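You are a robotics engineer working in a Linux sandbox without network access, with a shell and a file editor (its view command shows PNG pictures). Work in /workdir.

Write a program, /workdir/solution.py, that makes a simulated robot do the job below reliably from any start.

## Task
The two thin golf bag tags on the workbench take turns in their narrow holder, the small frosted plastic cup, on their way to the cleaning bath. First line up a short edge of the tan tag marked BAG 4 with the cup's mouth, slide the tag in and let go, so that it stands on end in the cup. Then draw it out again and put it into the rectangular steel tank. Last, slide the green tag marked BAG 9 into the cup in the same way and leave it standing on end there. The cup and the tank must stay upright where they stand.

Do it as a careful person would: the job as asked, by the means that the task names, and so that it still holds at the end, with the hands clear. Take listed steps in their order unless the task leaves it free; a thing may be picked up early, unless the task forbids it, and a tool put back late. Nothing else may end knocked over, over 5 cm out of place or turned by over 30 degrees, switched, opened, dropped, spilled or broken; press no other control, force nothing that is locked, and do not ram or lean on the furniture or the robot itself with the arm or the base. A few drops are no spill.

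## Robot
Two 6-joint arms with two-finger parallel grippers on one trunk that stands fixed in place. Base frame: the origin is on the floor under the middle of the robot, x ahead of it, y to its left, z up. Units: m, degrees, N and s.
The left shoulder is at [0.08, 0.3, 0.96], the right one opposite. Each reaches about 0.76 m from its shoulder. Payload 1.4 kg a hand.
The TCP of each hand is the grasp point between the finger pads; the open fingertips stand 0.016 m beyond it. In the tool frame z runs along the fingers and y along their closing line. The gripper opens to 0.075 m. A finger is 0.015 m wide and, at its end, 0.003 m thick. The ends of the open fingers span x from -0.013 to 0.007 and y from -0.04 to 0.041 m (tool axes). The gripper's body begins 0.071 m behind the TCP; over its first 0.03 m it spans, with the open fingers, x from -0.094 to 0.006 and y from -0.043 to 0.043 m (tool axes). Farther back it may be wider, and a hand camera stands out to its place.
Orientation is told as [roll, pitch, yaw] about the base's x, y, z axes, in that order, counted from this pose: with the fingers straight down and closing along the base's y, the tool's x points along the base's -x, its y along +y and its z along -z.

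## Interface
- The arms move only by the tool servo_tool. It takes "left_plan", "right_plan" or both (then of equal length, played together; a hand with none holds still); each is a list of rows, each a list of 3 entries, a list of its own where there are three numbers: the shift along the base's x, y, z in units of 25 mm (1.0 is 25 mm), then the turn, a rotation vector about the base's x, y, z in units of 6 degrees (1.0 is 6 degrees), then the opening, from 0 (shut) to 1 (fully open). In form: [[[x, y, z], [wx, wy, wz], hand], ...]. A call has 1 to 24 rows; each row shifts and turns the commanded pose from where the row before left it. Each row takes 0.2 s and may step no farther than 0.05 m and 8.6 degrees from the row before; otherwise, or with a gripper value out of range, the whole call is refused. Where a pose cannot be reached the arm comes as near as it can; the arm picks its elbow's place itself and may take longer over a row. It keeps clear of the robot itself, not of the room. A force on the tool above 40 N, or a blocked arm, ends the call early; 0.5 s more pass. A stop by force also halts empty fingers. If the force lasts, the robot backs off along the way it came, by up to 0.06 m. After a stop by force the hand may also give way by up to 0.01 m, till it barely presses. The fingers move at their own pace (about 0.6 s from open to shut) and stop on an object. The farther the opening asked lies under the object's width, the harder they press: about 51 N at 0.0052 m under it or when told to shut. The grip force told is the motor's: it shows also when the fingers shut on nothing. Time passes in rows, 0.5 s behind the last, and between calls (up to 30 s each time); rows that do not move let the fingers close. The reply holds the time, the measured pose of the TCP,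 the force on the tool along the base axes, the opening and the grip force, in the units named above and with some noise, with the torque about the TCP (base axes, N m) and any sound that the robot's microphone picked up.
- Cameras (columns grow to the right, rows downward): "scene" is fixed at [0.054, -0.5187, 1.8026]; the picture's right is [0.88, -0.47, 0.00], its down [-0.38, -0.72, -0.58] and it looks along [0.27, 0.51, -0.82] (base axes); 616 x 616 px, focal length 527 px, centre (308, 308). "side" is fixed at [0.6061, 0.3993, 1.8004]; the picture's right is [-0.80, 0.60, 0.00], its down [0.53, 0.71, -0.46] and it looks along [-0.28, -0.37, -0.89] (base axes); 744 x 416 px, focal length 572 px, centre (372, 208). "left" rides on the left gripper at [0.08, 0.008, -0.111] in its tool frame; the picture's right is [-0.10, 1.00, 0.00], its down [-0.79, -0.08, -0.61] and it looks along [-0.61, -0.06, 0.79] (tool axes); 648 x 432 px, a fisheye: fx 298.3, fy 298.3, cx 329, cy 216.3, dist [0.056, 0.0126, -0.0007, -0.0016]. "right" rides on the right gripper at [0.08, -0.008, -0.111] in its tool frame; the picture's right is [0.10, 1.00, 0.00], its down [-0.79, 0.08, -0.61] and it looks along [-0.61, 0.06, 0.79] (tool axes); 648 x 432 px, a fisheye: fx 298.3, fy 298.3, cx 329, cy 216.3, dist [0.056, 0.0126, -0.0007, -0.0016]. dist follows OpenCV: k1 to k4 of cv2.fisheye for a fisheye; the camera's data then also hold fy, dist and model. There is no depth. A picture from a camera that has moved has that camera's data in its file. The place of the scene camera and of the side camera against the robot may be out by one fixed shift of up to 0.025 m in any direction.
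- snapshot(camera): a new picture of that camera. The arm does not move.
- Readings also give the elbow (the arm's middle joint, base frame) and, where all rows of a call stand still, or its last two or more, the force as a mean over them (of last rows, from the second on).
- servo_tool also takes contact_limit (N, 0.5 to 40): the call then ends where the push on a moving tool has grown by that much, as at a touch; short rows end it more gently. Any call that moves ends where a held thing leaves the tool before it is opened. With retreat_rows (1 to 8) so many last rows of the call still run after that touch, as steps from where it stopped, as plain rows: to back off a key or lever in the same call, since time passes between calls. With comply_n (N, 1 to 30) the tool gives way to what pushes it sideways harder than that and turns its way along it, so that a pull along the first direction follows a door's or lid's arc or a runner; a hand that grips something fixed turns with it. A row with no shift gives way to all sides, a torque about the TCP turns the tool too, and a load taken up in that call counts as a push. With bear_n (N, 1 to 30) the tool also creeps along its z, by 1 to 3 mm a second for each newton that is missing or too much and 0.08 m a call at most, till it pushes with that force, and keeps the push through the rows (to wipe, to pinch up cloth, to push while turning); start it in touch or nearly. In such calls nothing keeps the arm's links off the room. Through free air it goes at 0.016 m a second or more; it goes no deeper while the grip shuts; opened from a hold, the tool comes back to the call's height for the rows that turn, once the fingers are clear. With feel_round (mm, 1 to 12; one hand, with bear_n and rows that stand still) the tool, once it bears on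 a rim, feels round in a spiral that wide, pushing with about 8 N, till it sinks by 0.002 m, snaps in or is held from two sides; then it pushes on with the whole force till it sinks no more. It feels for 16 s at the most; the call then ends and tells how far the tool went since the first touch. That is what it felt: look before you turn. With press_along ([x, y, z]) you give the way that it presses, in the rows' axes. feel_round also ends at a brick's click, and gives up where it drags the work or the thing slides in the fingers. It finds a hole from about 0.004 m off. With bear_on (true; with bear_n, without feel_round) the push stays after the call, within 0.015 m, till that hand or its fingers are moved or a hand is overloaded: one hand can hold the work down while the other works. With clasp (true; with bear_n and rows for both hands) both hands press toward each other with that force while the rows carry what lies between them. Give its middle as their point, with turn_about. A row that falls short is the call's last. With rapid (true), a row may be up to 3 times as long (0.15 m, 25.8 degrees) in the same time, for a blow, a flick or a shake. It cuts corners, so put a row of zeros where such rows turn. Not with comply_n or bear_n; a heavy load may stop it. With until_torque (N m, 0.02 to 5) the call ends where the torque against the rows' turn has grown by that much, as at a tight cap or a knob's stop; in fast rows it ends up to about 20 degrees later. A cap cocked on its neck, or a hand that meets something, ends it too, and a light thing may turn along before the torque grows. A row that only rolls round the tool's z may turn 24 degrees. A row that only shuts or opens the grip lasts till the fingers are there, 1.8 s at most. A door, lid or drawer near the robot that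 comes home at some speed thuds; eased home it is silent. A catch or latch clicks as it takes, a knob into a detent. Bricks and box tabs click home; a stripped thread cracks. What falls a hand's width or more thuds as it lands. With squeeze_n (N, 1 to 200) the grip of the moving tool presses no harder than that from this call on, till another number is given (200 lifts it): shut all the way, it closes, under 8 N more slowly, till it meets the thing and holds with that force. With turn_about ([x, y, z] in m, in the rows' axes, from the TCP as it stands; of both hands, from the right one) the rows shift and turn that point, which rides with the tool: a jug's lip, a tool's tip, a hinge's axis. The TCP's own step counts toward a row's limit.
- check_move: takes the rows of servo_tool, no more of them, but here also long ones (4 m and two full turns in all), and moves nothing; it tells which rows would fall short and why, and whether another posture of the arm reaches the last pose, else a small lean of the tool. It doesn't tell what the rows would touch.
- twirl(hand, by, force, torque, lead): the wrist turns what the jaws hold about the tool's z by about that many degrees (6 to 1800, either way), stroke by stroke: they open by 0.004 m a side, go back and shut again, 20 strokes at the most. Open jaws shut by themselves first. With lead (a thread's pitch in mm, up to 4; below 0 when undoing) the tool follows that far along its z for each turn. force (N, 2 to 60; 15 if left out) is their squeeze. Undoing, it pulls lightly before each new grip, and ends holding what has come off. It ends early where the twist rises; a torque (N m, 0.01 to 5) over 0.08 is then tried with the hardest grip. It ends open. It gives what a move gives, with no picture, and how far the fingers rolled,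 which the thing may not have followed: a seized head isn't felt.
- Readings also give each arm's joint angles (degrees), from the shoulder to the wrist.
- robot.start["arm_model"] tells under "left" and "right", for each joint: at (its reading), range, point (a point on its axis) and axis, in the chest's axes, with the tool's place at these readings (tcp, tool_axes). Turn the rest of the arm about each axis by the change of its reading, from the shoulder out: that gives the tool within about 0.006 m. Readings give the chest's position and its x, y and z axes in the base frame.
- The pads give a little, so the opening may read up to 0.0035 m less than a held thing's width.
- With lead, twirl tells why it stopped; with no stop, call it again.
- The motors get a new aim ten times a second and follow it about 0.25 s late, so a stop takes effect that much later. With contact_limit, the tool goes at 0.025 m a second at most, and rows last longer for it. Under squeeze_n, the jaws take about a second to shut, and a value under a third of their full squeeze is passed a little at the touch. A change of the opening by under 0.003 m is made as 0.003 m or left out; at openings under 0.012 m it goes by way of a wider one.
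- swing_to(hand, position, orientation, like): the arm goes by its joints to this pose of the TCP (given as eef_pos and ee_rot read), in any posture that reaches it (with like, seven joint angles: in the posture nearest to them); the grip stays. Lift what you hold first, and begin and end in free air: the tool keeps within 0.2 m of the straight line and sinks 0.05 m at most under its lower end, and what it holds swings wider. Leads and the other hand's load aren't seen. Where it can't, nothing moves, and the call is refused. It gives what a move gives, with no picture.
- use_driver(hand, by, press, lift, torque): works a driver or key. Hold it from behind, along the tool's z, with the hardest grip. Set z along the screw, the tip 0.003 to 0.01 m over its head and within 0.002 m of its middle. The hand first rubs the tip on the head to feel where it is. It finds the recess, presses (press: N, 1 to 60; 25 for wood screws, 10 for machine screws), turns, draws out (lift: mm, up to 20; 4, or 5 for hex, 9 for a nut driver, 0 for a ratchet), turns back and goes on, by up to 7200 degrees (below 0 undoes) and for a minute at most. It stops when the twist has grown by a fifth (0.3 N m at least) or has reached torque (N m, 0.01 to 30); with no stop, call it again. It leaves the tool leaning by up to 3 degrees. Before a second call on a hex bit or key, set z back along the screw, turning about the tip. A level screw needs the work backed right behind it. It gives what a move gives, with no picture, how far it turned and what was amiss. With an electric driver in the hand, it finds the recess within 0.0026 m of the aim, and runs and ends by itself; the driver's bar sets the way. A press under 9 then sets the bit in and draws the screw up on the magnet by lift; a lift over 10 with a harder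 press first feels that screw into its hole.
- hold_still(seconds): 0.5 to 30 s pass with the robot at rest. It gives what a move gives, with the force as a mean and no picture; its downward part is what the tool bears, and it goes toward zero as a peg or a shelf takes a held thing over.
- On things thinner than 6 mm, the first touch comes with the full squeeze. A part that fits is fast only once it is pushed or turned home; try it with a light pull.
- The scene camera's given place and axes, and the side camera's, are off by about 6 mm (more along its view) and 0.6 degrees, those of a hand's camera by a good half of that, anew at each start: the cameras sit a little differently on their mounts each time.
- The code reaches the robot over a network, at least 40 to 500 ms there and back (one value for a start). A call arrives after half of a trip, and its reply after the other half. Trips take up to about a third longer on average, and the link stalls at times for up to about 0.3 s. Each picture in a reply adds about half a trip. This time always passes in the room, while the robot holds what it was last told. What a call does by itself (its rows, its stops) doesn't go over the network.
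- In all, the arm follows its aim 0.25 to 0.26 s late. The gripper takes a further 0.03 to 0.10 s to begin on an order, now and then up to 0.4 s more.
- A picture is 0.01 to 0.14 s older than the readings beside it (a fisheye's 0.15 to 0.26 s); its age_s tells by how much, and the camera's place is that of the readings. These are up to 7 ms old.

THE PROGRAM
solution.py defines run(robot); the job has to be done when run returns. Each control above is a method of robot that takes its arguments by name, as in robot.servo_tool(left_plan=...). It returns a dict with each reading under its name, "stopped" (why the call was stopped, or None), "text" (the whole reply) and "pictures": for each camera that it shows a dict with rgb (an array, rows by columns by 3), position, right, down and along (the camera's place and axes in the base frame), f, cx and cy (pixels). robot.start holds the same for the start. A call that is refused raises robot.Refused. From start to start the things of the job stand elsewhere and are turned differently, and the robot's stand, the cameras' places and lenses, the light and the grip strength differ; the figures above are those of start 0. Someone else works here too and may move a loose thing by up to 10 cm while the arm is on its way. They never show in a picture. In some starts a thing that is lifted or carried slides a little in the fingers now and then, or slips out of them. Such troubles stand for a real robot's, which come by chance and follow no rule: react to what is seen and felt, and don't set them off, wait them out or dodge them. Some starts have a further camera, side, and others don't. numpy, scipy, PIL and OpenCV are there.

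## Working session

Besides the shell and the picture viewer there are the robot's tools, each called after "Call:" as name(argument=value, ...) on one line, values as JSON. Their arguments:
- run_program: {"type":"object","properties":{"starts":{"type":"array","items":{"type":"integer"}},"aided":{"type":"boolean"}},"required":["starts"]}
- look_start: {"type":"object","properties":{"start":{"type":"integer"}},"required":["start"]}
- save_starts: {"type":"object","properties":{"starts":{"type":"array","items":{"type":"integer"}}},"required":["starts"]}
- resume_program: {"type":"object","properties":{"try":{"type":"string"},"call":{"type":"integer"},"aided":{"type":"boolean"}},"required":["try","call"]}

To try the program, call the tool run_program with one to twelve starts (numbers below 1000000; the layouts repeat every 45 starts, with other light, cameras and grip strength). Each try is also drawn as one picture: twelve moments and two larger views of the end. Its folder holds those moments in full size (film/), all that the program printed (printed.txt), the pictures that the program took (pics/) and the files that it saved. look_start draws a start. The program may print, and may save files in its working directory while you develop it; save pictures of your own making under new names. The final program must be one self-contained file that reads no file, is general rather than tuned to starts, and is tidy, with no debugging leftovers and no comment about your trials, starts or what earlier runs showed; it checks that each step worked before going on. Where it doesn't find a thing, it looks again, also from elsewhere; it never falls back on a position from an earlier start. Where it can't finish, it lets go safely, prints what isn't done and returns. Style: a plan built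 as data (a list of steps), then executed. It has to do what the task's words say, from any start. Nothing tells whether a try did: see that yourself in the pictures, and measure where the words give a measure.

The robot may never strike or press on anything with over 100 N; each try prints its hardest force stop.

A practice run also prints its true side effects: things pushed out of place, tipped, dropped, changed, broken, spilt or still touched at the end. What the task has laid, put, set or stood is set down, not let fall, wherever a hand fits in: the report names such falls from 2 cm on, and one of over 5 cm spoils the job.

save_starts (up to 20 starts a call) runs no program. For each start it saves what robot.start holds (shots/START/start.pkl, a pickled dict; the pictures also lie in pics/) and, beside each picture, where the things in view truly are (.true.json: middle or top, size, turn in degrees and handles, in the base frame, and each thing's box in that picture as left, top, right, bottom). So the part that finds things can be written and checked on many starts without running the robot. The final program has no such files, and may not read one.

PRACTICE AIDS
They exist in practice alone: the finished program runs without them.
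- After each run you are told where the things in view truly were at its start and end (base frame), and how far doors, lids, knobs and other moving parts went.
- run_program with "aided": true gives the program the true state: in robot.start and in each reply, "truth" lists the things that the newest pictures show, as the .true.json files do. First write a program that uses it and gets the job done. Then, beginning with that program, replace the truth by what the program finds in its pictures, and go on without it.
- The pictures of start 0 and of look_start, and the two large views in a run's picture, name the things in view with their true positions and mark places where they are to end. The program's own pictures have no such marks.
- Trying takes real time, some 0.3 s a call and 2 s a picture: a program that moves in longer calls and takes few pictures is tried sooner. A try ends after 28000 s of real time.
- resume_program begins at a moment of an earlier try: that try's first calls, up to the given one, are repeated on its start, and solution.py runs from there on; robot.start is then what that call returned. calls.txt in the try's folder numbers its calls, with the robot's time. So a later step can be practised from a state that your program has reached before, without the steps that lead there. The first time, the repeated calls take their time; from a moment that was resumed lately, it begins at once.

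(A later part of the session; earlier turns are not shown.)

Call:
run_program(starts=[7,10,20,16,33,40], aided=true)

```text
start 7: the program ran to its end; ended at 307 s after 202 calls; force stops 0; side effects: none; picture: runs/013_start7/film.png
truly, at the start (base frame, m): bag tag middle [0.352, -0.195, 0.882], turned 47.0 degrees; dosing cup top [0.545, 0.017, 0.884], turned 74.0 degrees; ultrasonic pot top [0.378, 0.277, 0.884], turned -67.0 degrees; bag tag middle [0.469, -0.14, 0.882], turned -132.0 degrees; screw of the shaft vise middle [0.29, -0.57, 0.961], turned to 0.0 degrees (shut 0.0, open 2880.0); lift-out tank of the ultrasonic bath middle [0.378, 0.277, 0.93], turned -67.0 degrees; jaw of the shaft vise middle [0.419, -0.57, 0.944], slid to 0.0 (shut 0.0, open 0.048); wooden shoe brush middle [0.57, 0.3, 0.899], turned -90.0 degrees; trolley battery middle [0.57, 0.505, 0.955], turned -90.0 degrees; red ball marker middle [0.52, -0.225, 0.882], turned 90.0 degrees; blow button of the air compressor middle [0.615, -0.365, 0.932], slid to -0.0 (shut 0.0, open 0.003); clear dosing cup middle [0.545, 0.017, 0.925], turned 74.0 degrees
truly, at the end (base frame, m): dosing cup top [0.541, 0.024, 0.884], turned 65.0 degrees; ultrasonic pot top [0.378, 0.277, 0.884], turned -67.0 degrees; bag tag middle [0.541, 0.026, 0.926], turned 66.0 degrees; screw of the shaft vise middle [0.29, -0.57, 0.961], turned to 0.0 degrees (shut 0.0, open 2880.0); jaw of the shaft vise middle [0.419, -0.57, 0.944], slid to 0.0 (shut 0.0, open 0.048); lift-out tank of the ultrasonic bath middle [0.378, 0.277, 0.93], turned -67.0 degrees; trolley battery middle [0.57, 0.505, 0.955], turned -90.0 degrees; trolley battery middle [0.57, 0.675, 0.955], turned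 -90.0 degrees
truly, parts that move: screw of the shaft vise turns from 0 (shut) to 2880 (open) degrees: 0 at the start, 0 to 0 on the way, 0 at the end; jaw of the shaft vise slides from 0 (shut) to 48 (open) mm: 0 at the start, 0 to 0 on the way, 0 at the end; blow button of the air compressor slides from 0 (shut) to 3 (open) mm: -0 at the start, -0 to -0 on the way, -0 at the end; black tees drawer of the parts cabinet slides from 0 (shut) to 110 (open) mm: 0 at the start, 0 to 0 on the way, 0 at the end; orange tees drawer of the parts cabinet slides from 0 (shut) to 110 (open) mm: 0 at the start, 0 to 0 on the way, 0 at the end; green tees drawer of the parts cabinet slides from 0 (shut) to 110 (open) mm: 0 at the start, 0 to 0 on the way, 0 at the end; tan tees drawer of the parts cabinet slides from 0 (shut) to 110 (open) mm: 0 at the start, 0 to 0 on the way, 0 at the end
pick up the tan tag
stand the tan tag in the cup
draw the tan tag out of the cup
put the tan tag into the tank
pick up the green tag
stand the green tag in the cup
  trouble: the cup is not seen under the hand
  stock green edges at call 161
pick up the green tag
stand the green tag in the cup
  trouble: the cup is not seen under the hand
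  stock green edges at call 175
pick up the green tag
stand the green tag in the cup
Done.
calls 202 cpu 74

start 10: the program ran to its end; ended at 550 s after 321 calls; force stops 0; side effects: none; picture: runs/013_start10/film.png
truly, at the start (base frame, m): bag tag middle [0.494, -0.12, 0.882], turned 88.0 degrees; dosing cup top [0.599, -0.01, 0.884], turned -20.0 degrees; ultrasonic pot top [0.452, 0.134, 0.884], turned -12.0 degrees; bag tag middle [0.476, -0.323, 0.882], turned -53.0 degrees; lift-out tank of the ultrasonic bath middle [0.452, 0.134, 0.93], turned -12.0 degrees; red ball marker middle [0.57, -0.339, 0.882], turned 90.0 degrees; trolley battery middle [0.62, 0.355, 0.955], turned -90.0 degrees; wooden shoe brush middle [0.62, 0.15, 0.899], turned -90.0 degrees; trolley battery middle [0.62, 0.525, 0.955], turned -90.0 degrees; power switch of the air compressor middle [0.503, 0.31, 0.525], turned to -7.0 degrees (shut -7.0, open 7.0); clear dosing cup middle [0.599, -0.01, 0.925], turned -20.0 degrees; blow button of the air compressor middle [0.665, -0.515, 0.932], slid to -0.0 (shut 0.0, open 0.003); screw of the shaft vise middle [0.34, -0.72, 0.961], turned to 0.0 degrees (shut 0.0, open 2880.0); start button of the shoe dryer middle [0.543, 0.668, 0.915], slid to -0.0 (shut 0.0, open 0.003)
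truly, at the end (base frame, m): bag tag middle [0.598, -0.013, 0.926], turned -98.0 degrees; dosing cup top [0.598, -0.01, 0.884], turned -20.0 degrees; ultrasonic pot top [0.452, 0.134, 0.884], turned -12.0 degrees; bag tag middle [0.476, -0.323, 0.882], turned -53.0 degrees; screw of the shaft vise middle [0.34, -0.72, 0.961], turned to 0.0 degrees (shut 0.0, open 2880.0); jaw of the shaft vise middle [0.469, -0.72, 0.944], slid to 0.0 (shut 0.0, open 0.048)
truly, parts that move: power switch of the air compressor turns from -7 (shut) to 7 (open) degrees: -7 at the start, -7 to -7 on the way, -7 at the end; blow button of the air compressor slides from 0 (shut) to 3 (open) mm: -0 at the start, -0 to -0 on the way, -0 at the end; screw of the shaft vise turns from 0 (shut) to 2880 (open) degrees: 0 at the start, 0 to 0 on the way, 0 at the end; start button of the shoe dryer slides from 0 (shut) to 3 (open) mm: -0 at the start, -0 to -0 on the way, -0 at the end; green tees drawer of the parts cabinet slides from 0 (shut) to 110 (open) mm: 0 at the start, 0 to 0 on the way, 0 at the end; yellow tees drawer of the parts cabinet slides from 0 (shut) to 110 (open) mm: 0 at the start, 0 to 0 on the way, 0 at the end; orange tees drawer of the parts cabinet slides from 0 (shut) to 110 (open) mm: 0 at the start, 0 to 0 on the way, 0 at the end; jaw of the shaft vise slides from 0 (shut) to 48 (open) mm: 0 at the start, 0 to 0 on the way, 0 at the end
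pick up the tan tag
stand the tan tag in the cup
draw the tan tag out of the cup
  trouble: the tan tag is not seen in the cup
  stock tan cup at call 59
draw the tan tag out of the cup
  trouble: the tan tag is not seen in the cup
  stock tan cup at call 74
draw the tan tag out of the cup
  trouble: the tan tag is not seen in the cup
  stock tan cup at call 91
draw the tan tag out of the cup
  trouble: the tan tag is not seen in the cup
  stock tan bench at call 104
pick up the tan tag
  trouble: the tan tag is not where it was seen
  stock tan bench at call 114
pick up the tan tag
  trouble: the tan tag is nowhere to be seen
  stock tan bench at call 140
pick up the tan tag
  trouble: the tan tag is nowhere to be seen
  stock tan bench at call 166
pick up the tan tag
  trouble: the tan tag is nowhere to be seen
  stock tan bench at call 192
pick up the tan tag
  trouble: the tan tag is nowhere to be seen
  stock tan bench at call 218
pick up the tan tag
  trouble: the tan tag is nowhere to be seen
  stock tan bench at call 244
pick up the tan tag
  trouble: the tan tag is nowhere to be seen
  stock tan bench at call 270
pick up the tan tag
  trouble: the tan tag is nowhere to be seen
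  stock tan bench at call 296
pick up the tan tag
  trouble: the tan tag is nowhere to be seen
Not done: pick up the tan tag; stand the tan tag in the cup; draw the tan tag out of the cup; put the tan tag into the tank; pick up the green tag; stand the green tag in the cup
calls 321 cpu 168

start 20: the program ran to its end; ended at 564 s after 274 calls; force stops 0; side effects: none; picture: runs/013_start20/film.png
truly, at the start (base frame, m): bag tag middle [0.426, -0.007, 0.882], turned 85.0 degrees; dosing cup top [0.599, -0.001, 0.884], turned 84.0 degrees; ultrasonic pot top [0.469, 0.153, 0.884], turned 48.0 degrees; bag tag middle [0.586, -0.123, 0.882], turned 15.0 degrees; lift-out tank of the ultrasonic bath middle [0.469, 0.153, 0.93], turned 48.0 degrees; red ball marker middle [0.57, -0.288, 0.882], turned 90.0 degrees; trolley battery middle [0.62, 0.355, 0.955], turned -90.0 degrees; wooden shoe brush middle [0.62, 0.15, 0.899], turned -90.0 degrees; trolley battery middle [0.62, 0.525, 0.955], turned -90.0 degrees; power switch of the air compressor middle [0.503, 0.31, 0.525], turned to -7.0 degrees (shut -7.0, open 7.0); clear dosing cup middle [0.599, -0.001, 0.925], turned 84.0 degrees; blow button of the air compressor middle [0.665, -0.515, 0.932], slid to -0.0 (shut 0.0, open 0.003); screw of the shaft vise middle [0.34, -0.72, 0.961], turned to 0.0 degrees (shut 0.0, open 2880.0); start button of the shoe dryer middle [0.543, 0.668, 0.915], slid to -0.0 (shut 0.0, open 0.003)
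truly, at the end (base frame, m): bag tag middle [0.598, -0.004, 0.926], turned -96.0 degrees; dosing cup top [0.598, -0.001, 0.884], turned 84.0 degrees; ultrasonic pot top [0.469, 0.153, 0.884], turned 48.0 degrees; bag tag middle [0.586, -0.123, 0.882], turned 15.0 degrees; screw of the shaft vise middle [0.34, -0.72, 0.961], turned to 0.0 degrees (shut 0.0, open 2880.0); jaw of the shaft vise middle [0.469, -0.72, 0.944], slid to 0.0 (shut 0.0, open 0.048)
truly, parts that move: power switch of the air compressor turns from -7 (shut) to 7 (open) degrees: -7 at the start, -7 to -7 on the way, -7 at the end; blow button of the air compressor slides from 0 (shut) to 3 (open) mm: -0 at the start, -0 to -0 on the way, -0 at the end; screw of the shaft vise turns from 0 (shut) to 2880 (open) degrees: 0 at the start, 0 to 0 on the way, 0 at the end; start button of the shoe dryer slides from 0 (shut) to 3 (open) mm: -0 at the start, -0 to -0 on the way, -0 at the end; green tees drawer of the parts cabinet slides from 0 (shut) to 110 (open) mm: 0 at the start, 0 to 0 on the way, 0 at the end; yellow tees drawer of the parts cabinet slides from 0 (shut) to 110 (open) mm: 0 at the start, 0 to 0 on the way, 0 at the end; jaw of the shaft vise slides from 0 (shut) to 48 (open) mm: 0 at the start, 0 to 0 on the way, 0 at the end; door of the shoe dryer turns from 0 (shut) to 90 (open) degrees: 0 at the start, 0 to 0 on the way, 0 at the end
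pick up the tan tag
stand the tan tag in the cup
draw the tan tag out of the cup
  trouble: the tan tag is not seen in the cup
  stock tan cup at call 84
draw the tan tag out of the cup
  trouble: the tan tag is not seen in the cup
  stock tan cup at call 101
draw the tan tag out of the cup
  trouble: the tan tag is not seen in the cup
  stock tan cup at call 117
draw the tan tag out of the cup
  trouble: the tan tag is not seen in the cup
  stock tan cup at call 133
draw the tan tag out of the cup
  trouble: the tan tag is not seen in the cup
  stock tan cup at call 148
draw the tan tag out of the cup
  trouble: the tan tag is not seen in the cup
  stock tan cup at call 165
draw the tan tag out of the cup
  trouble: the tan tag is not seen in the cup
  stock tan cup at call 182
draw the tan tag out of the cup
  trouble: the tan tag is not seen in the cup
  stock tan cup at call 198
draw the tan tag out of the cup
  trouble: the tan tag is not seen in the cup
  stock tan cup at call 215
draw the tan tag out of the cup
  trouble: the tan tag is not seen in the cup
  stock tan cup at call 232
draw the tan tag out of the cup
  trouble: the tan tag is not seen in the cup
  stock tan cup at call 248
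draw the tan tag out of the cup
  trouble: the tan tag is not seen in the cup
  stock tan cup at call 263
draw the tan tag out of the cup
  trouble: the tan tag is not seen in the cup
Not done: draw the tan tag out of the cup; put the tan tag into the tank; pick up the green tag; stand the green tag in the cup
calls 274 cpu 307

start 16: the program ran to its end; ended at 237 s after 146 calls; force stops 0; side effects: none; picture: runs/013_start16/film.png
truly, at the start (base frame, m): bag tag middle [0.466, -0.485, 0.882], turned -111.0 degrees; dosing cup top [0.445, -0.231, 0.884], turned -25.0 degrees; ultrasonic pot top [0.449, 0.006, 0.884], turned -81.0 degrees; bag tag middle [0.556, -0.361, 0.882], turned 32.0 degrees; screw of the shaft vise middle [0.34, -0.72, 0.961], turned to 0.0 degrees (shut 0.0, open 2880.0); jaw of the shaft vise middle [0.469, -0.72, 0.944], slid to 0.0 (shut 0.0, open 0.048); trolley battery middle [0.62, 0.355, 0.955], turned -90.0 degrees; lift-out tank of the ultrasonic bath middle [0.449, 0.006, 0.93], turned -81.0 degrees; wooden shoe brush middle [0.62, 0.15, 0.899], turned -90.0 degrees; red ball marker middle [0.57, -0.54, 0.882], turned 90.0 degrees; trolley battery middle [0.62, 0.525, 0.955], turned -90.0 degrees; power switch of the air compressor middle [0.503, 0.31, 0.525], turned to -7.0 degrees (shut -7.0, open 7.0); start button of the shoe dryer middle [0.543, 0.668, 0.915], slid to -0.0 (shut 0.0, open 0.003)
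truly, at the end (base frame, m): ultrasonic pot top [0.449, 0.006, 0.884], turned -82.0 degrees; bag tag middle [0.445, -0.234, 0.926], turned 6.0 degrees; screw of the shaft vise middle [0.34, -0.72, 0.961], turned to 0.0 degrees (shut 0.0, open 2880.0); jaw of the shaft vise middle [0.469, -0.72, 0.944], slid to 0.0 (shut 0.0, open 0.048); clear dosing cup middle [0.444, -0.233, 0.925], turned -25.0 degrees; start button of the shoe dryer middle [0.543, 0.668, 0.915], slid to -0.0 (shut 0.0, open 0.003); red ball marker middle [0.57, -0.54, 0.882], turned 90.0 degrees
truly, parts that move: screw of the shaft vise turns from 0 (shut) to 2880 (open) degrees: 0 at the start, 0 to 0 on the way, 0 at the end; jaw of the shaft vise slides from 0 (shut) to 48 (open) mm: 0 at the start, 0 to 0 on the way, 0 at the end; power switch of the air compressor turns from -7 (shut) to 7 (open) degrees: -7 at the start, -7 to -7 on the way, -7 at the end; start button of the shoe dryer slides from 0 (shut) to 3 (open) mm: -0 at the start, -0 to -0 on the way, -0 at the end; blow button of the air compressor slides from 0 (shut) to 3 (open) mm: -0 at the start, -0 to -0 on the way, -0 at the end
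pick up the tan tag
stand the tan tag in the cup
draw the tan tag out of the cup
put the tan tag into the tank
pick up the green tag
stand the green tag in the cup
Done.
calls 146 cpu 67

start 33: the program ran to its end; ended at 239 s after 135 calls; force stops 0; side effects: none; picture: runs/013_start33/film.png
truly, at the start (base frame, m): bag tag middle [0.435, -0.446, 0.882], turned -143.0 degrees; dosing cup top [0.457, -0.341, 0.884], turned -159.0 degrees; ultrasonic pot top [0.48, -0.003, 0.884], turned -13.0 degrees; bag tag middle [0.571, -0.495, 0.882], turned 134.0 degrees; screw of the shaft vise middle [0.39, -0.87, 0.961], turned to 0.0 degrees (shut 0.0, open 2880.0); lift-out tank of the ultrasonic bath middle [0.48, -0.003, 0.93], turned -13.0 degrees; start button of the shoe dryer middle [0.593, 0.518, 0.915], slid to -0.0 (shut 0.0, open 0.003); trolley battery middle [0.67, 0.375, 0.955], turned -90.0 degrees; trolley battery middle [0.67, 0.205, 0.955], turned -90.0 degrees; red ball marker middle [0.581, -0.6, 0.882], turned 90.0 degrees; clear dosing cup middle [0.457, -0.341, 0.925], turned -159.0 degrees; jaw of the shaft vise middle [0.519, -0.87, 0.944], slid to 0.0 (shut 0.0, open 0.048)
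truly, at the end (base frame, m): dosing cup top [0.458, -0.342, 0.884], turned -158.0 degrees; ultrasonic pot top [0.48, -0.003, 0.884], turned -13.0 degrees; bag tag middle [0.456, -0.341, 0.926], turned -6.0 degrees; clear dosing cup middle [0.458, -0.342, 0.925], turned -158.0 degrees; screw of the shaft vise middle [0.39, -0.87, 0.961], turned to 0.0 degrees (shut 0.0, open 2880.0)
truly, parts that move: screw of the shaft vise turns from 0 (shut) to 2880 (open) degrees: 0 at the start, 0 to 0 on the way, 0 at the end; start button of the shoe dryer slides from 0 (shut) to 3 (open) mm: -0 at the start, -0 to -0 on the way, -0 at the end; jaw of the shaft vise slides from 0 (shut) to 48 (open) mm: 0 at the start, 0 to 0 on the way, 0 at the end; blow button of the air compressor slides from 0 (shut) to 3 (open) mm: -0 at the start, -0 to -0 on the way, -0 at the end; power switch of the air compressor turns from -7 (shut) to 7 (open) degrees: -7 at the start, -7 to -7 on the way, -7 at the end
pick up the tan tag
stand the tan tag in the cup
draw the tan tag out of the cup
put the tan tag into the tank
pick up the green tag
stand the green tag in the cup
Done.
calls 135 cpu 66

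start 40: the program ran to its end; ended at 467 s after 275 calls; force stops 0; side effects: none; picture: runs/013_start40/film.png
truly, at the start (base frame, m): bag tag middle [0.436, -0.249, 0.882], turned -75.0 degrees; dosing cup top [0.477, -0.033, 0.884], turned 28.0 degrees; ultrasonic pot top [0.499, 0.109, 0.884], turned 9.0 degrees; bag tag middle [0.583, -0.089, 0.882], turned -17.0 degrees; red ball marker middle [0.57, -0.274, 0.882], turned 90.0 degrees; lift-out tank of the ultrasonic bath middle [0.499, 0.109, 0.93], turned 9.0 degrees; clear dosing cup middle [0.477, -0.033, 0.925], turned 28.0 degrees; trolley battery middle [0.62, 0.355, 0.955], turned -90.0 degrees; wooden shoe brush middle [0.62, 0.15, 0.899], turned -90.0 degrees; trolley battery middle [0.62, 0.525, 0.955], turned -90.0 degrees; power switch of the air compressor middle [0.503, 0.31, 0.525], turned to -7.0 degrees (shut -7.0, open 7.0); blow button of the air compressor middle [0.665, -0.515, 0.932], slid to -0.0 (shut 0.0, open 0.003); screw of the shaft vise middle [0.34, -0.72, 0.961], turned to 0.0 degrees (shut 0.0, open 2880.0); start button of the shoe dryer middle [0.543, 0.668, 0.915], slid to -0.0 (shut 0.0, open 0.003)
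truly, at the end (base frame, m): bag tag middle [0.482, 0.091, 0.905], turned 173.0 degrees; dosing cup top [0.477, -0.032, 0.884], turned 30.0 degrees; ultrasonic pot top [0.499, 0.109, 0.884], turned 9.0 degrees; bag tag middle [0.474, -0.034, 0.926], turned -151.0 degrees; screw of the shaft vise middle [0.34, -0.72, 0.961], turned to 0.0 degrees (shut 0.0, open 2880.0); jaw of the shaft vise middle [0.469, -0.72, 0.944], slid to 0.0 (shut 0.0, open 0.048)
truly, parts that move: power switch of the air compressor turns from -7 (shut) to 7 (open) degrees: -7 at the start, -7 to -7 on the way, -7 at the end; blow button of the air compressor slides from 0 (shut) to 3 (open) mm: -0 at the start, -0 to -0 on the way, -0 at the end; screw of the shaft vise turns from 0 (shut) to 2880 (open) degrees: 0 at the start, 0 to 0 on the way, 0 at the end; start button of the shoe dryer slides from 0 (shut) to 3 (open) mm: -0 at the start, -0 to -0 on the way, -0 at the end; jaw of the shaft vise slides from 0 (shut) to 48 (open) mm: 0 at the start, 0 to 0 on the way, 0 at the end; power switch of the battery charger turns from -7 (shut) to 7 (open) degrees: -7 at the start, -7 to -7 on the way, -7 at the end
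pick up the tan tag
stand the tan tag in the cup
draw the tan tag out of the cup
put the tan tag into the tank
pick up the green tag
  trouble: the right arm stopped: stopped in row 4 (right hand): the held thing left the tool; the commanded pose is now the measured one
  stock green bench at call 102
pick up the green tag
  trouble: the right arm stopped: stopped in row 5 (right hand): the held thing left the tool; the commanded pose is now the measured one
  stock green bench at call 144
pick up the green tag
  trouble: the green tag is not seen under the hand
  stock green bench at call 156
pick up the green tag
stand the green tag in the cup
  trouble: the right arm stopped: stopped in row 4 (right hand): the held thing left the tool; the commanded pose is now the measured one
  stock green bench at call 175
pick up the green tag
  trouble: the right arm stopped: stopped in row 5 (right hand): the held thing left the tool; the commanded pose is now the measured one
  stock green bench at call 215
pick up the green tag
  trouble: the right arm stopped: stopped in row 5 (right hand): the held thing left the tool; the commanded pose is now the measured one
  stock green bench at call 234
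pick up the green tag
stand the green tag in the cup
Done.
calls 275 cpu 109
```

```bash
cd /workdir; wc -l src/*.py dev/hook.py; cat src/1_geometry.py src/2_vision.py
```

```text
  183 src/1_geometry.py
  244 src/2_vision.py
  204 src/3_finding.py
  165 src/4_room.py
  269 src/5_hand.py
  235 src/6_planning.py
  343 src/7_job.py
   60 dev/hook.py
 1703 total
"""Stand two bag tags in turn in a narrow cup; the first goes on into the steel tank.

A tag is pinched by its long edges at one end with the hand leaning back, so
that a quarter turn of the wrist hangs it over the cup. It is drawn out again by
its faces. Every close move is made relative to what the hand's camera sees,
since the joint readings are off by millimetres and degrees.

Units are metres and degrees. A pose is a pair (position, rotation matrix).
"""
import itertools
from collections import namedtuple

import cv2
import numpy as np
from scipy.ndimage import gaussian_filter, map_coordinates
from scipy.optimize import least_squares
from scipy.spatial.transform import Rotation

# ---------------------------------------------------------------- the things

BENCH = 0.88
TAGS = ("tan", "green")
TAG_LENGTH, TAG_WIDTH, TAG_THICK = 0.084, 0.05, 0.005
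LABEL_LENGTH, LABEL_WIDTH = 0.06, 0.028
CUP_HEIGHT, CUP_WALL = 0.09, 0.002
CUP_RIM, CUP_FOOT = 0.0312, 0.0284  # radii at the middle of the wall
TANK_LENGTH, TANK_WIDTH, TANK_HEIGHT, TANK_HANDLES = 0.15, 0.11, 0.069, 0.1
FLOOR = 0.004  # thickness of the bottom of the cup and of the tank

# ---------------------------------------------------------------- geometry

X, Y, Z = np.eye(3)
HAND_DOWN = np.diag([-1.0, 1.0, -1.0])


def turn(axis, degrees):
    return Rotation.from_rotvec(np.multiply.outer(degrees, axis), degrees=True).as_matrix()


def rotvec(rot):
    return Rotation.from_matrix(rot).as_rotvec(degrees=True)


def norm(v):
    return np.linalg.norm(v, axis=-1)


def unit(v):
    return v / np.maximum(norm(v), 1e-12)[..., None]


def heading(degrees):
    a = np.radians(degrees)
    return np.stack([np.cos(a), np.sin(a), 0 * a], -1)


def azimuth(v):
    return np.degrees(np.arctan2(v[..., 1], v[..., 0]))


def sweep(start, end):
    """Azimuths that lead from one to another in steps of up to 10 degrees."""
    way = (end - start + 180) % 360 - 180
    return start + np.linspace(0, way, int(np.ceil(abs(way) / 10)) + 1)[1:]


def dot(a, b):
    return np.sum(a * b, -1)


def angle_between(a, b):
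    return np.degrees(np.arctan2(norm(np.cross(a, b)), dot(a, b)))


def align(a, b):
    """The smallest rotation that takes direction a to direction b."""
    return turn(unit(np.cross(a, b)), angle_between(a, b))


def orthonormal(matrix):
    u, _, vt = np.linalg.svd(np.asarray(matrix, float))
    return u @ vt


def hand_rotation(towards, tilt):
    """Fingers tilted from straight down towards an azimuth, the camera behind them."""
    return turn(Z, towards) @ turn(Y, -tilt) @ HAND_DOWN


def rotate(rot, v):
    return np.einsum("...ij,...j->...i", rot, v)


def compose(a, b):
    return a[0] + rotate(a[1], b[0]), a[1] @ b[1]


def invert(pose):
    back = np.swapaxes(pose[1], -1, -2)
    return -rotate(back, pose[0]), back


def place(pose, points):
    """Points of a thing's own frame as they lie when it has this pose, or each of many poses."""
    if np.ndim(pose[0]) > 1:
        return pose[0][:, None] + points @ np.swapaxes(pose[1], -1, -2)
    return pose[0] + points @ pose[1].T


def shifted(pose, by):
    return pose[0] + by, pose[1]


def pick(poses, index):
    return poses[0][index], poses[1][index]


def grid(*axes):
    return np.stack(np.meshgrid(*axes, indexing="ij"), -1).reshape(-1, len(axes))


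def span(reach, step):
    n = int(round(reach / step))
    return np.arange(-n, n + 1) * step


# ---------------------------------------------------------------- kinematics

SIDES = {"left": 1, "right": -1}
UPPER_ARM, FOREARM, WRIST_LINK, SHOULDER_OUT, ELBOW_ZERO = 0.264, 0.2522, 0.0741, 0.02, 13.8
WRIST_IN_TOOL = np.array([-0.044, 0.0, -0.1662])
JOINT_LOW = np.array([-140.0, -88.0, 17.0, -88.0, -88.0, -118.0])
JOINT_HIGH = np.array([140.0, 118.0, 175.0, 88.0, 88.0, 118.0])


def arm_base(hand):
    return np.array([0.06, 0.3 * SIDES[hand], 0.96])


def joints_for(hand, pose):
    """Inverse kinematics with the elbow up; the arm is left straight if it falls short."""
    position, rot = pose
    wrist = position + rot @ WRIST_IN_TOOL - arm_base(hand)
    swing = azimuth(wrist)
    out, across = heading(swing), heading(swing + 90)
    fingers = rot[..., 2]
    pitch = np.arctan2(dot(fingers, out), -fingers[..., 2])
    reach = dot(wrist, out) - SHOULDER_OUT - WRIST_LINK * np.sin(pitch)
    rise = wrist[..., 2] + WRIST_LINK * np.cos(pitch)
    length = np.clip(np.hypot(reach, rise), 0.05, UPPER_ARM + FOREARM - 1e-9)
    at_shoulder = np.arccos((UPPER_ARM**2 + length**2 - FOREARM**2) / (2 * UPPER_ARM * length))
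    at_elbow = np.arccos((UPPER_ARM**2 + FOREARM**2 - length**2) / (2 * UPPER_ARM * FOREARM))
    shoulder = np.degrees(np.arctan2(reach, rise) - at_shoulder)
    elbow = 180 - np.degrees(at_elbow) + ELBOW_ZERO
    hinge = out * np.cos(pitch)[..., None] + Z * np.sin(pitch)[..., None]
    return np.stack([swing, shoulder, elbow, 180 - np.degrees(pitch) - shoulder - elbow,
                     np.degrees(np.arcsin(np.clip(dot(fingers, across), -1, 1))),
                     np.degrees(np.arctan2(-dot(rot[..., 1], hinge), -dot(rot[..., 0], hinge)))], -1)


def slack(joints):
    """Degrees left to the nearest joint limit; 2 mm left to the stretched arm count as one."""
    stretch = (UPPER_ARM + FOREARM) * (1 - np.cos(np.radians(joints[..., 2] - ELBOW_ZERO) / 2))
    return np.minimum(np.minimum(joints - JOINT_LOW, JOINT_HIGH - joints).min(-1), stretch / 0.002)


def forward(hand, joints):
    """Tool positions, tool rotations and points along the arm for rows of joint angles."""
    swing, shoulder, elbow, bend, yaw, roll = np.atleast_2d(joints).T
    out = heading(swing)

    def link(length, from_up):
        a = np.radians(from_up)[:, None]
        return length * (out * np.sin(a) + Z * np.cos(a))

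    at_elbow = arm_base(hand) + SHOULDER_OUT * out + link(UPPER_ARM, shoulder)
    at_bend = at_elbow + link(FOREARM, shoulder + elbow - ELBOW_ZERO)
    down = shoulder + elbow + bend
    wrist = at_bend + link(WRIST_LINK, down)
    rot = turn(Z, swing) @ turn(Y, down - 180) @ turn(X, yaw) @ HAND_DOWN @ turn(Z, -roll)
    links = [at_elbow, (at_elbow + at_bend) / 2, at_bend, wrist, wrist + link(0.04, down - 90)]
    return wrist - rot @ WRIST_IN_TOOL, rot, np.stack(links, 1)


# ---------------------------------------------------------------- cameras

class View:
    """A picture, its lens, the camera's pose and the pixels that show the room."""

    def __init__(self, picture, pose=None):
        self.picture = picture
        axes = np.array([picture["right"], picture["down"], picture["along"]]).T
        self.pose = pose or (np.array(picture["position"], float), orthonormal(axes))
        self.focal, self.centre = picture["f"], np.array([picture["cx"], picture["cy"]])
        self.dist = picture.get("dist")
        rgb = gaussian_filter(np.asarray(picture["rgb"], np.float32), (0.6, 0.6, 0))
        self.red, self.green, self.blue = np.moveaxis(rgb, -1, 0).copy()
        self.veil = self.blue - 0.5 * self.red  # high on frosted plastic, low on wood
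        self.grey = 100 * np.minimum(np.log((self.blue + 8) / (self.red + 8)), 0)
        self.clear = np.zeros(self.red.shape, np.uint8)
        self.clear[2:-2, 2:-2] = 1

    @property
    def contrast(self):
        """High on thin shiny wires, whatever they mirror."""
        slopes = [slope for image in (self.red, self.blue) for slope in np.gradient(100 * np.log(image + 20))]
        return gaussian_filter(np.linalg.norm(slopes, axis=0) ** 0.7, 1.6)

    def project(self, points):
        return self.project_local((points - self.pose[0]) @ self.pose[1])

    def project_local(self, local):
        if self.dist is None:
            return self.centre + self.focal * local[..., :2] / np.maximum(local[..., 2:], 1e-3)
        radius = np.maximum(np.hypot(local[..., 0], local[..., 1]), 1e-9)
        angle = np.arctan2(radius, local[..., 2])
        bent = angle * np.polyval([*self.dist[::-1], 1.0], np.minimum(angle, 1.6) ** 2)
        return self.centre + (self.focal * bent / radius)[..., None] * local[..., :2]

    def sees(self, pixels):
        height, width = self.clear.shape
        column = np.clip(np.rint(pixels[..., 0]), 0, width - 1).astype(int)
        row = np.clip(np.rint(pixels[..., 1]), 0, height - 1).astype(int)
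        return self.clear[row, column] > 0

    def cover(self, points, border=3):
        """Mark what lies behind the hull of these points as hidden."""
        hull = cv2.convexHull(np.rint(self.project(points)).astype(np.int32))
        cv2.fillConvexPoly(self.clear, hull, 0)
        cv2.polylines(self.clear, [hull], True, 0, 2 * border)

    def pixel_size(self, point):
        return norm(point - self.pose[0]) / self.focal

    def close_to(self, point):
        return norm(point - self.pose[0]) < 0.5


def sample(image, pixels):
    return map_coordinates(image, [pixels[..., 1], pixels[..., 0]], order=1, mode="nearest")


# ---------------------------------------------------------------- outlines

class Outline:
    """Points on a thing's edges, with the edges' directions and their darker sides.

    Points marked as ridge lie on a thin bright line instead of on a step.
    """

    def __init__(self, points, along, outward, ridge=False):
        self.points, self.along, self.outward = points, along, outward
        self.ridge = np.broadcast_to(ridge, len(along))

    def __add__(self, other):
        return Outline(*(np.concatenate([getattr(self, name), getattr(other, name)])
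                         for name in ("points", "along", "outward", "ridge")))


def segment(start, end, outward, count, ridge=False):
    share = (np.arange(count)[:, None] + 0.5) / count
    start, end = np.array(start, float), np.array(end, float)
    return Outline(start + share * (end - start), np.tile(unit(end - start), (count, 1)),
                   np.tile(outward, (count, 1)), ridge)


def rectangle(length, width, z, corner, counts, ridge=False):
    a, b = length / 2, width / 2
    sides = [segment((corner - a, s * b, z), (a - corner, s * b, z), s * Y, counts[0], ridge) for s in (1, -1)]
    sides += [segment((s * a, corner - b, z), (s * a, b - corner, z), s * X, counts[1], ridge) for s in (1, -1)]
    return sum(sides[1:], sides[0])


def arc(radius, z, angles, ridge=False):
    return Outline(radius * heading(angles) + z * Z, heading(angles + 90), heading(angles), ridge)


LABEL = rectangle(LABEL_LENGTH, LABEL_WIDTH, TAG_THICK / 2, 0.002, (16, 12))
TAG_EDGE = rectangle(TAG_LENGTH - 0.001, TAG_WIDTH - 0.001, 0, 0.004, (14, 12))  # the edges are rounded
TANK_MOUTH = rectangle(TANK_LENGTH, TANK_WIDTH, TANK_HEIGHT, 0.012, (20, 14))
TANK_WIRES = sum((wire for x in (-0.0745, 0.0745) for wire in (  # the rim and the two handles
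    segment((x, -0.025, 0.098), (x, 0.025, 0.098), Z, 8, ridge=True),
    segment((x, -0.025, 0.073), (x, -0.025, 0.096), Y, 5, ridge=True),
    segment((x, 0.025, 0.073), (x, 0.025, 0.096), Y, 5, ridge=True))),
    rectangle(0.147, 0.108, TANK_HEIGHT, 0.012, (20, 14), ridge=True))


def tag_outline(eye):
    """A tag's silhouette, seen from a point (or each of many) in its own frame."""
    sight = eye[..., None, :] - TAG_EDGE.points
    face = -np.sign(dot(sight, TAG_EDGE.outward) * sight[..., 2])[..., None] * Z
    return Outline(TAG_EDGE.points + 0.4 * TAG_THICK * face, TAG_EDGE.along, TAG_EDGE.outward + face)


def cup_outline(eye):
    """The cup's rim, floor and two flanks, seen from a point in its own frame."""
    facing = azimuth(eye)
    radius = CUP_FOOT + (CUP_RIM - CUP_FOOT) * eye[2] / CUP_HEIGHT
    graze = np.degrees(np.arccos(min(radius / max(norm(eye[:2]), 1e-6), 0.9)))
    outline = arc(CUP_RIM, CUP_HEIGHT, facing + np.arange(0, 360, 5.0), ridge=True)
    outline += arc(CUP_FOOT - CUP_WALL / 2, FLOOR, facing + np.arange(0, 360, 12.0))
    for side in (heading(facing + graze), heading(facing - graze)):
        outline += segment((CUP_FOOT + CUP_WALL / 4) * side + FLOOR * Z,
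                           (CUP_RIM + CUP_WALL / 4) * side + CUP_HEIGHT * Z, side, 10)
    return outline


def edge_normals(view, pose, outline):
    points = place(pose, outline.points)
    pixels = view.project(points)
    along = view.project(points + 1e-4 * outline.along @ pose[1].T) - pixels
    outward = view.project(points + 1e-4 * outline.outward @ pose[1].T) - pixels
    normals = unit(along[:, ::-1] * [1, -1])
    return pixels, normals * np.where(dot(normals, outward) < 0, -1, 1)[:, None]


def edge_strength(image, pixels, normals, ridge, thickness):
    """How clearly the image steps down along the normals or, for a ridge, shows a bright line."""
    def at(offset):
        return sample(image, pixels + offset * normals)

    strength = at(-1) - at(1)
    if ridge.any():
        flanks = at(-thickness), at(thickness)
        strength = np.where(ridge, 2 * at(0) - 1.5 * np.maximum(*flanks) - 0.5 * np.minimum(*flanks), strength)
    return np.maximum(strength, 0)


def fit(view, image, shape, pose, spread, off, weakest, noise=0.35, in_sight=0.5):
    """Move a pose till a shape (an outline, or a function of the eye) lies on the picture's edges.

    spread tells how unsure the pose is (three shifts, three turns), off how far to search.
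    Returns the pose and the share that matches of the outline in sight, of which in_sight is expected.
    """
    def outline_at(at):
        return shape(place(invert(at), view.pose[0])) if callable(shape) else shape

    outline, scale = outline_at(pose), np.array(spread, float)
    points = place(pose, outline.points)
    middle = points.mean(0)
    pixel = view.pixel_size(middle)
    thickness = max(1.5, CUP_WALL / pixel)

    across = span(off, 1.5 * pixel)
    shifts = grid(across, across, span(off, 8 * pixel)) @ align(Z, middle - view.pose[0]).T
    pixels = view.project(points + shifts[:, None])
    strength = edge_strength(image, pixels, edge_normals(view, pose, outline)[1], outline.ridge, thickness)
    shift = shifts[np.argmax(np.sum(np.minimum(strength, 3 * weakest) * view.sees(pixels), 1))]
    state = np.append(shift / scale[:3], np.zeros(3))

    def posed(x):
        spin = Rotation.from_rotvec((x * scale)[3:], degrees=True).as_matrix()
        return middle + (x * scale)[:3] + spin @ (pose[0] - middle), spin @ pose[1]

    for width in (5, 3.5, 2.5, 1.5):
        outline = outline_at(posed(state))
        pixels, normals = edge_normals(view, posed(state), outline)
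        offsets = span(width, 0.25)
        profiles = edge_strength(image, pixels + offsets[:, None, None] * normals, normals, outline.ridge, thickness)
        strength, peaks = profiles.max(0), offsets[profiles.argmax(0)]
        weights = np.maximum(profiles - 0.5 * strength, 0) * (abs(offsets[:, None] - peaks) < 2) + 1e-9
        targets = pixels + (offsets @ weights / weights.sum(0))[:, None] * normals
        seen = view.sees(pixels + 2 * normals) & view.sees(pixels - 2 * normals)
        trust = seen * np.clip(strength / weakest - 0.5, 0, 1) / noise**2

        def misses(x):
            return dot(view.project(place(posed(x), outline.points)) - targets, normals)

        for tolerance in np.geomspace(width, 1.5 * noise, 4):
            miss = misses(state)
            slopes = np.stack([(misses(state + 1e-3 * e) - miss) / 1e-3 for e in np.eye(6)], 1)
            weights = trust / (1 + (miss / tolerance) ** 2) ** 2
            state = state - np.linalg.solve(slopes.T @ (slopes * weights[:, None]) + np.eye(6),
                                            slopes.T @ (weights * miss) + state)
    matched = seen & (strength > weakest) & (abs(misses(state)) < 3 * noise)
    return posed(state), matched.sum() / max(seen.sum(), in_sight * len(seen))


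def close_in(view, image, points, pose, spread):
    """Draw poses ever more narrowly round those that put some points on bright lines of an image."""
    generator, middle = np.random.default_rng(0), place(pose, points.mean(0))
    mean, covariance = np.zeros(6), np.eye(6)
    for blur in np.geomspace(6, 1, 10):
        lines = gaussian_filter(image, blur) - gaussian_filter(image, 2.5 * blur)
        states = generator.multivariate_normal(mean, covariance, 3000)
        spins = Rotation.from_rotvec((states * spread)[:, 3:], degrees=True).as_matrix()
        poses = middle + (states * spread)[:, :3] + spins @ (pose[0] - middle), spins @ pose[1]
        pixels = view.project(place(poses, points))
        scores = np.sum(np.tanh(sample(lines, pixels) / lines.std()) * view.sees(pixels), 1) - dot(states, states) / 2
        best = states[np.argsort(-scores)[:100]]
        mean, covariance = best.mean(0), 1.5 * np.cov(best.T)
    return pick(poses, scores.argmax())


# ---------------------------------------------------------------- the hand's camera

FINGER_EDGE = np.array([[-39.7, 1.3, -25.3], [-16.9, 0, 1.7], [-4.7, 0, 15.1], [4.7, 0, 15.2], [5.7, 2.5, 17.5],
                        [6.2, 3.9, 8.7], [7.2, 6.9, -13.3], [7.2, 14.5, -31.3], [7.2, 22.1, -49.3]]) / 1000
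FINGERTIP = 0.016 * Z


def drawn_mount(hand):
    """Pose of the hand's camera in the tool frame, as designed."""
    s = SIDES[hand]
    axes = [[-0.0975 * s, -0.787, -0.6091], [0.9952, -0.0771 * s, -0.0597 * s], [0, -0.612, 0.7908]]
    return np.array([0.0804, 0.0079 * s, -0.1107]), orthonormal(axes)


def finger_edge(side, opening):
    return (FINGER_EDGE + opening / 2 * Y) * [1, side, 1]


def finger_outline(eye, opening):
    pieces = []
    for side in (1, -1):
        edge = finger_edge(side, opening)
        for a, b, count in zip(edge, edge[1:], (5, 5, 3, 1, 2, 6, 4, 4)):
            pieces.append(segment(a, b, unit(side * np.cross(b - a, a - eye)), count))
    return sum(pieces[1:], pieces[0])


def measure_mount(hand, picture, opening):
    """The camera's true pose on the hand, from the fingers' outline, and the share that matched."""
    view = View(picture, drawn_mount(hand))
    outline = finger_outline(view.pose[0], opening)
    fingers, share = fit(view, -view.red, outline, (np.zeros(3), np.eye(3)), [0.003] * 3 + [0.2] * 3, 0.009, 14)
    return compose(invert(fingers), view.pose), share
```

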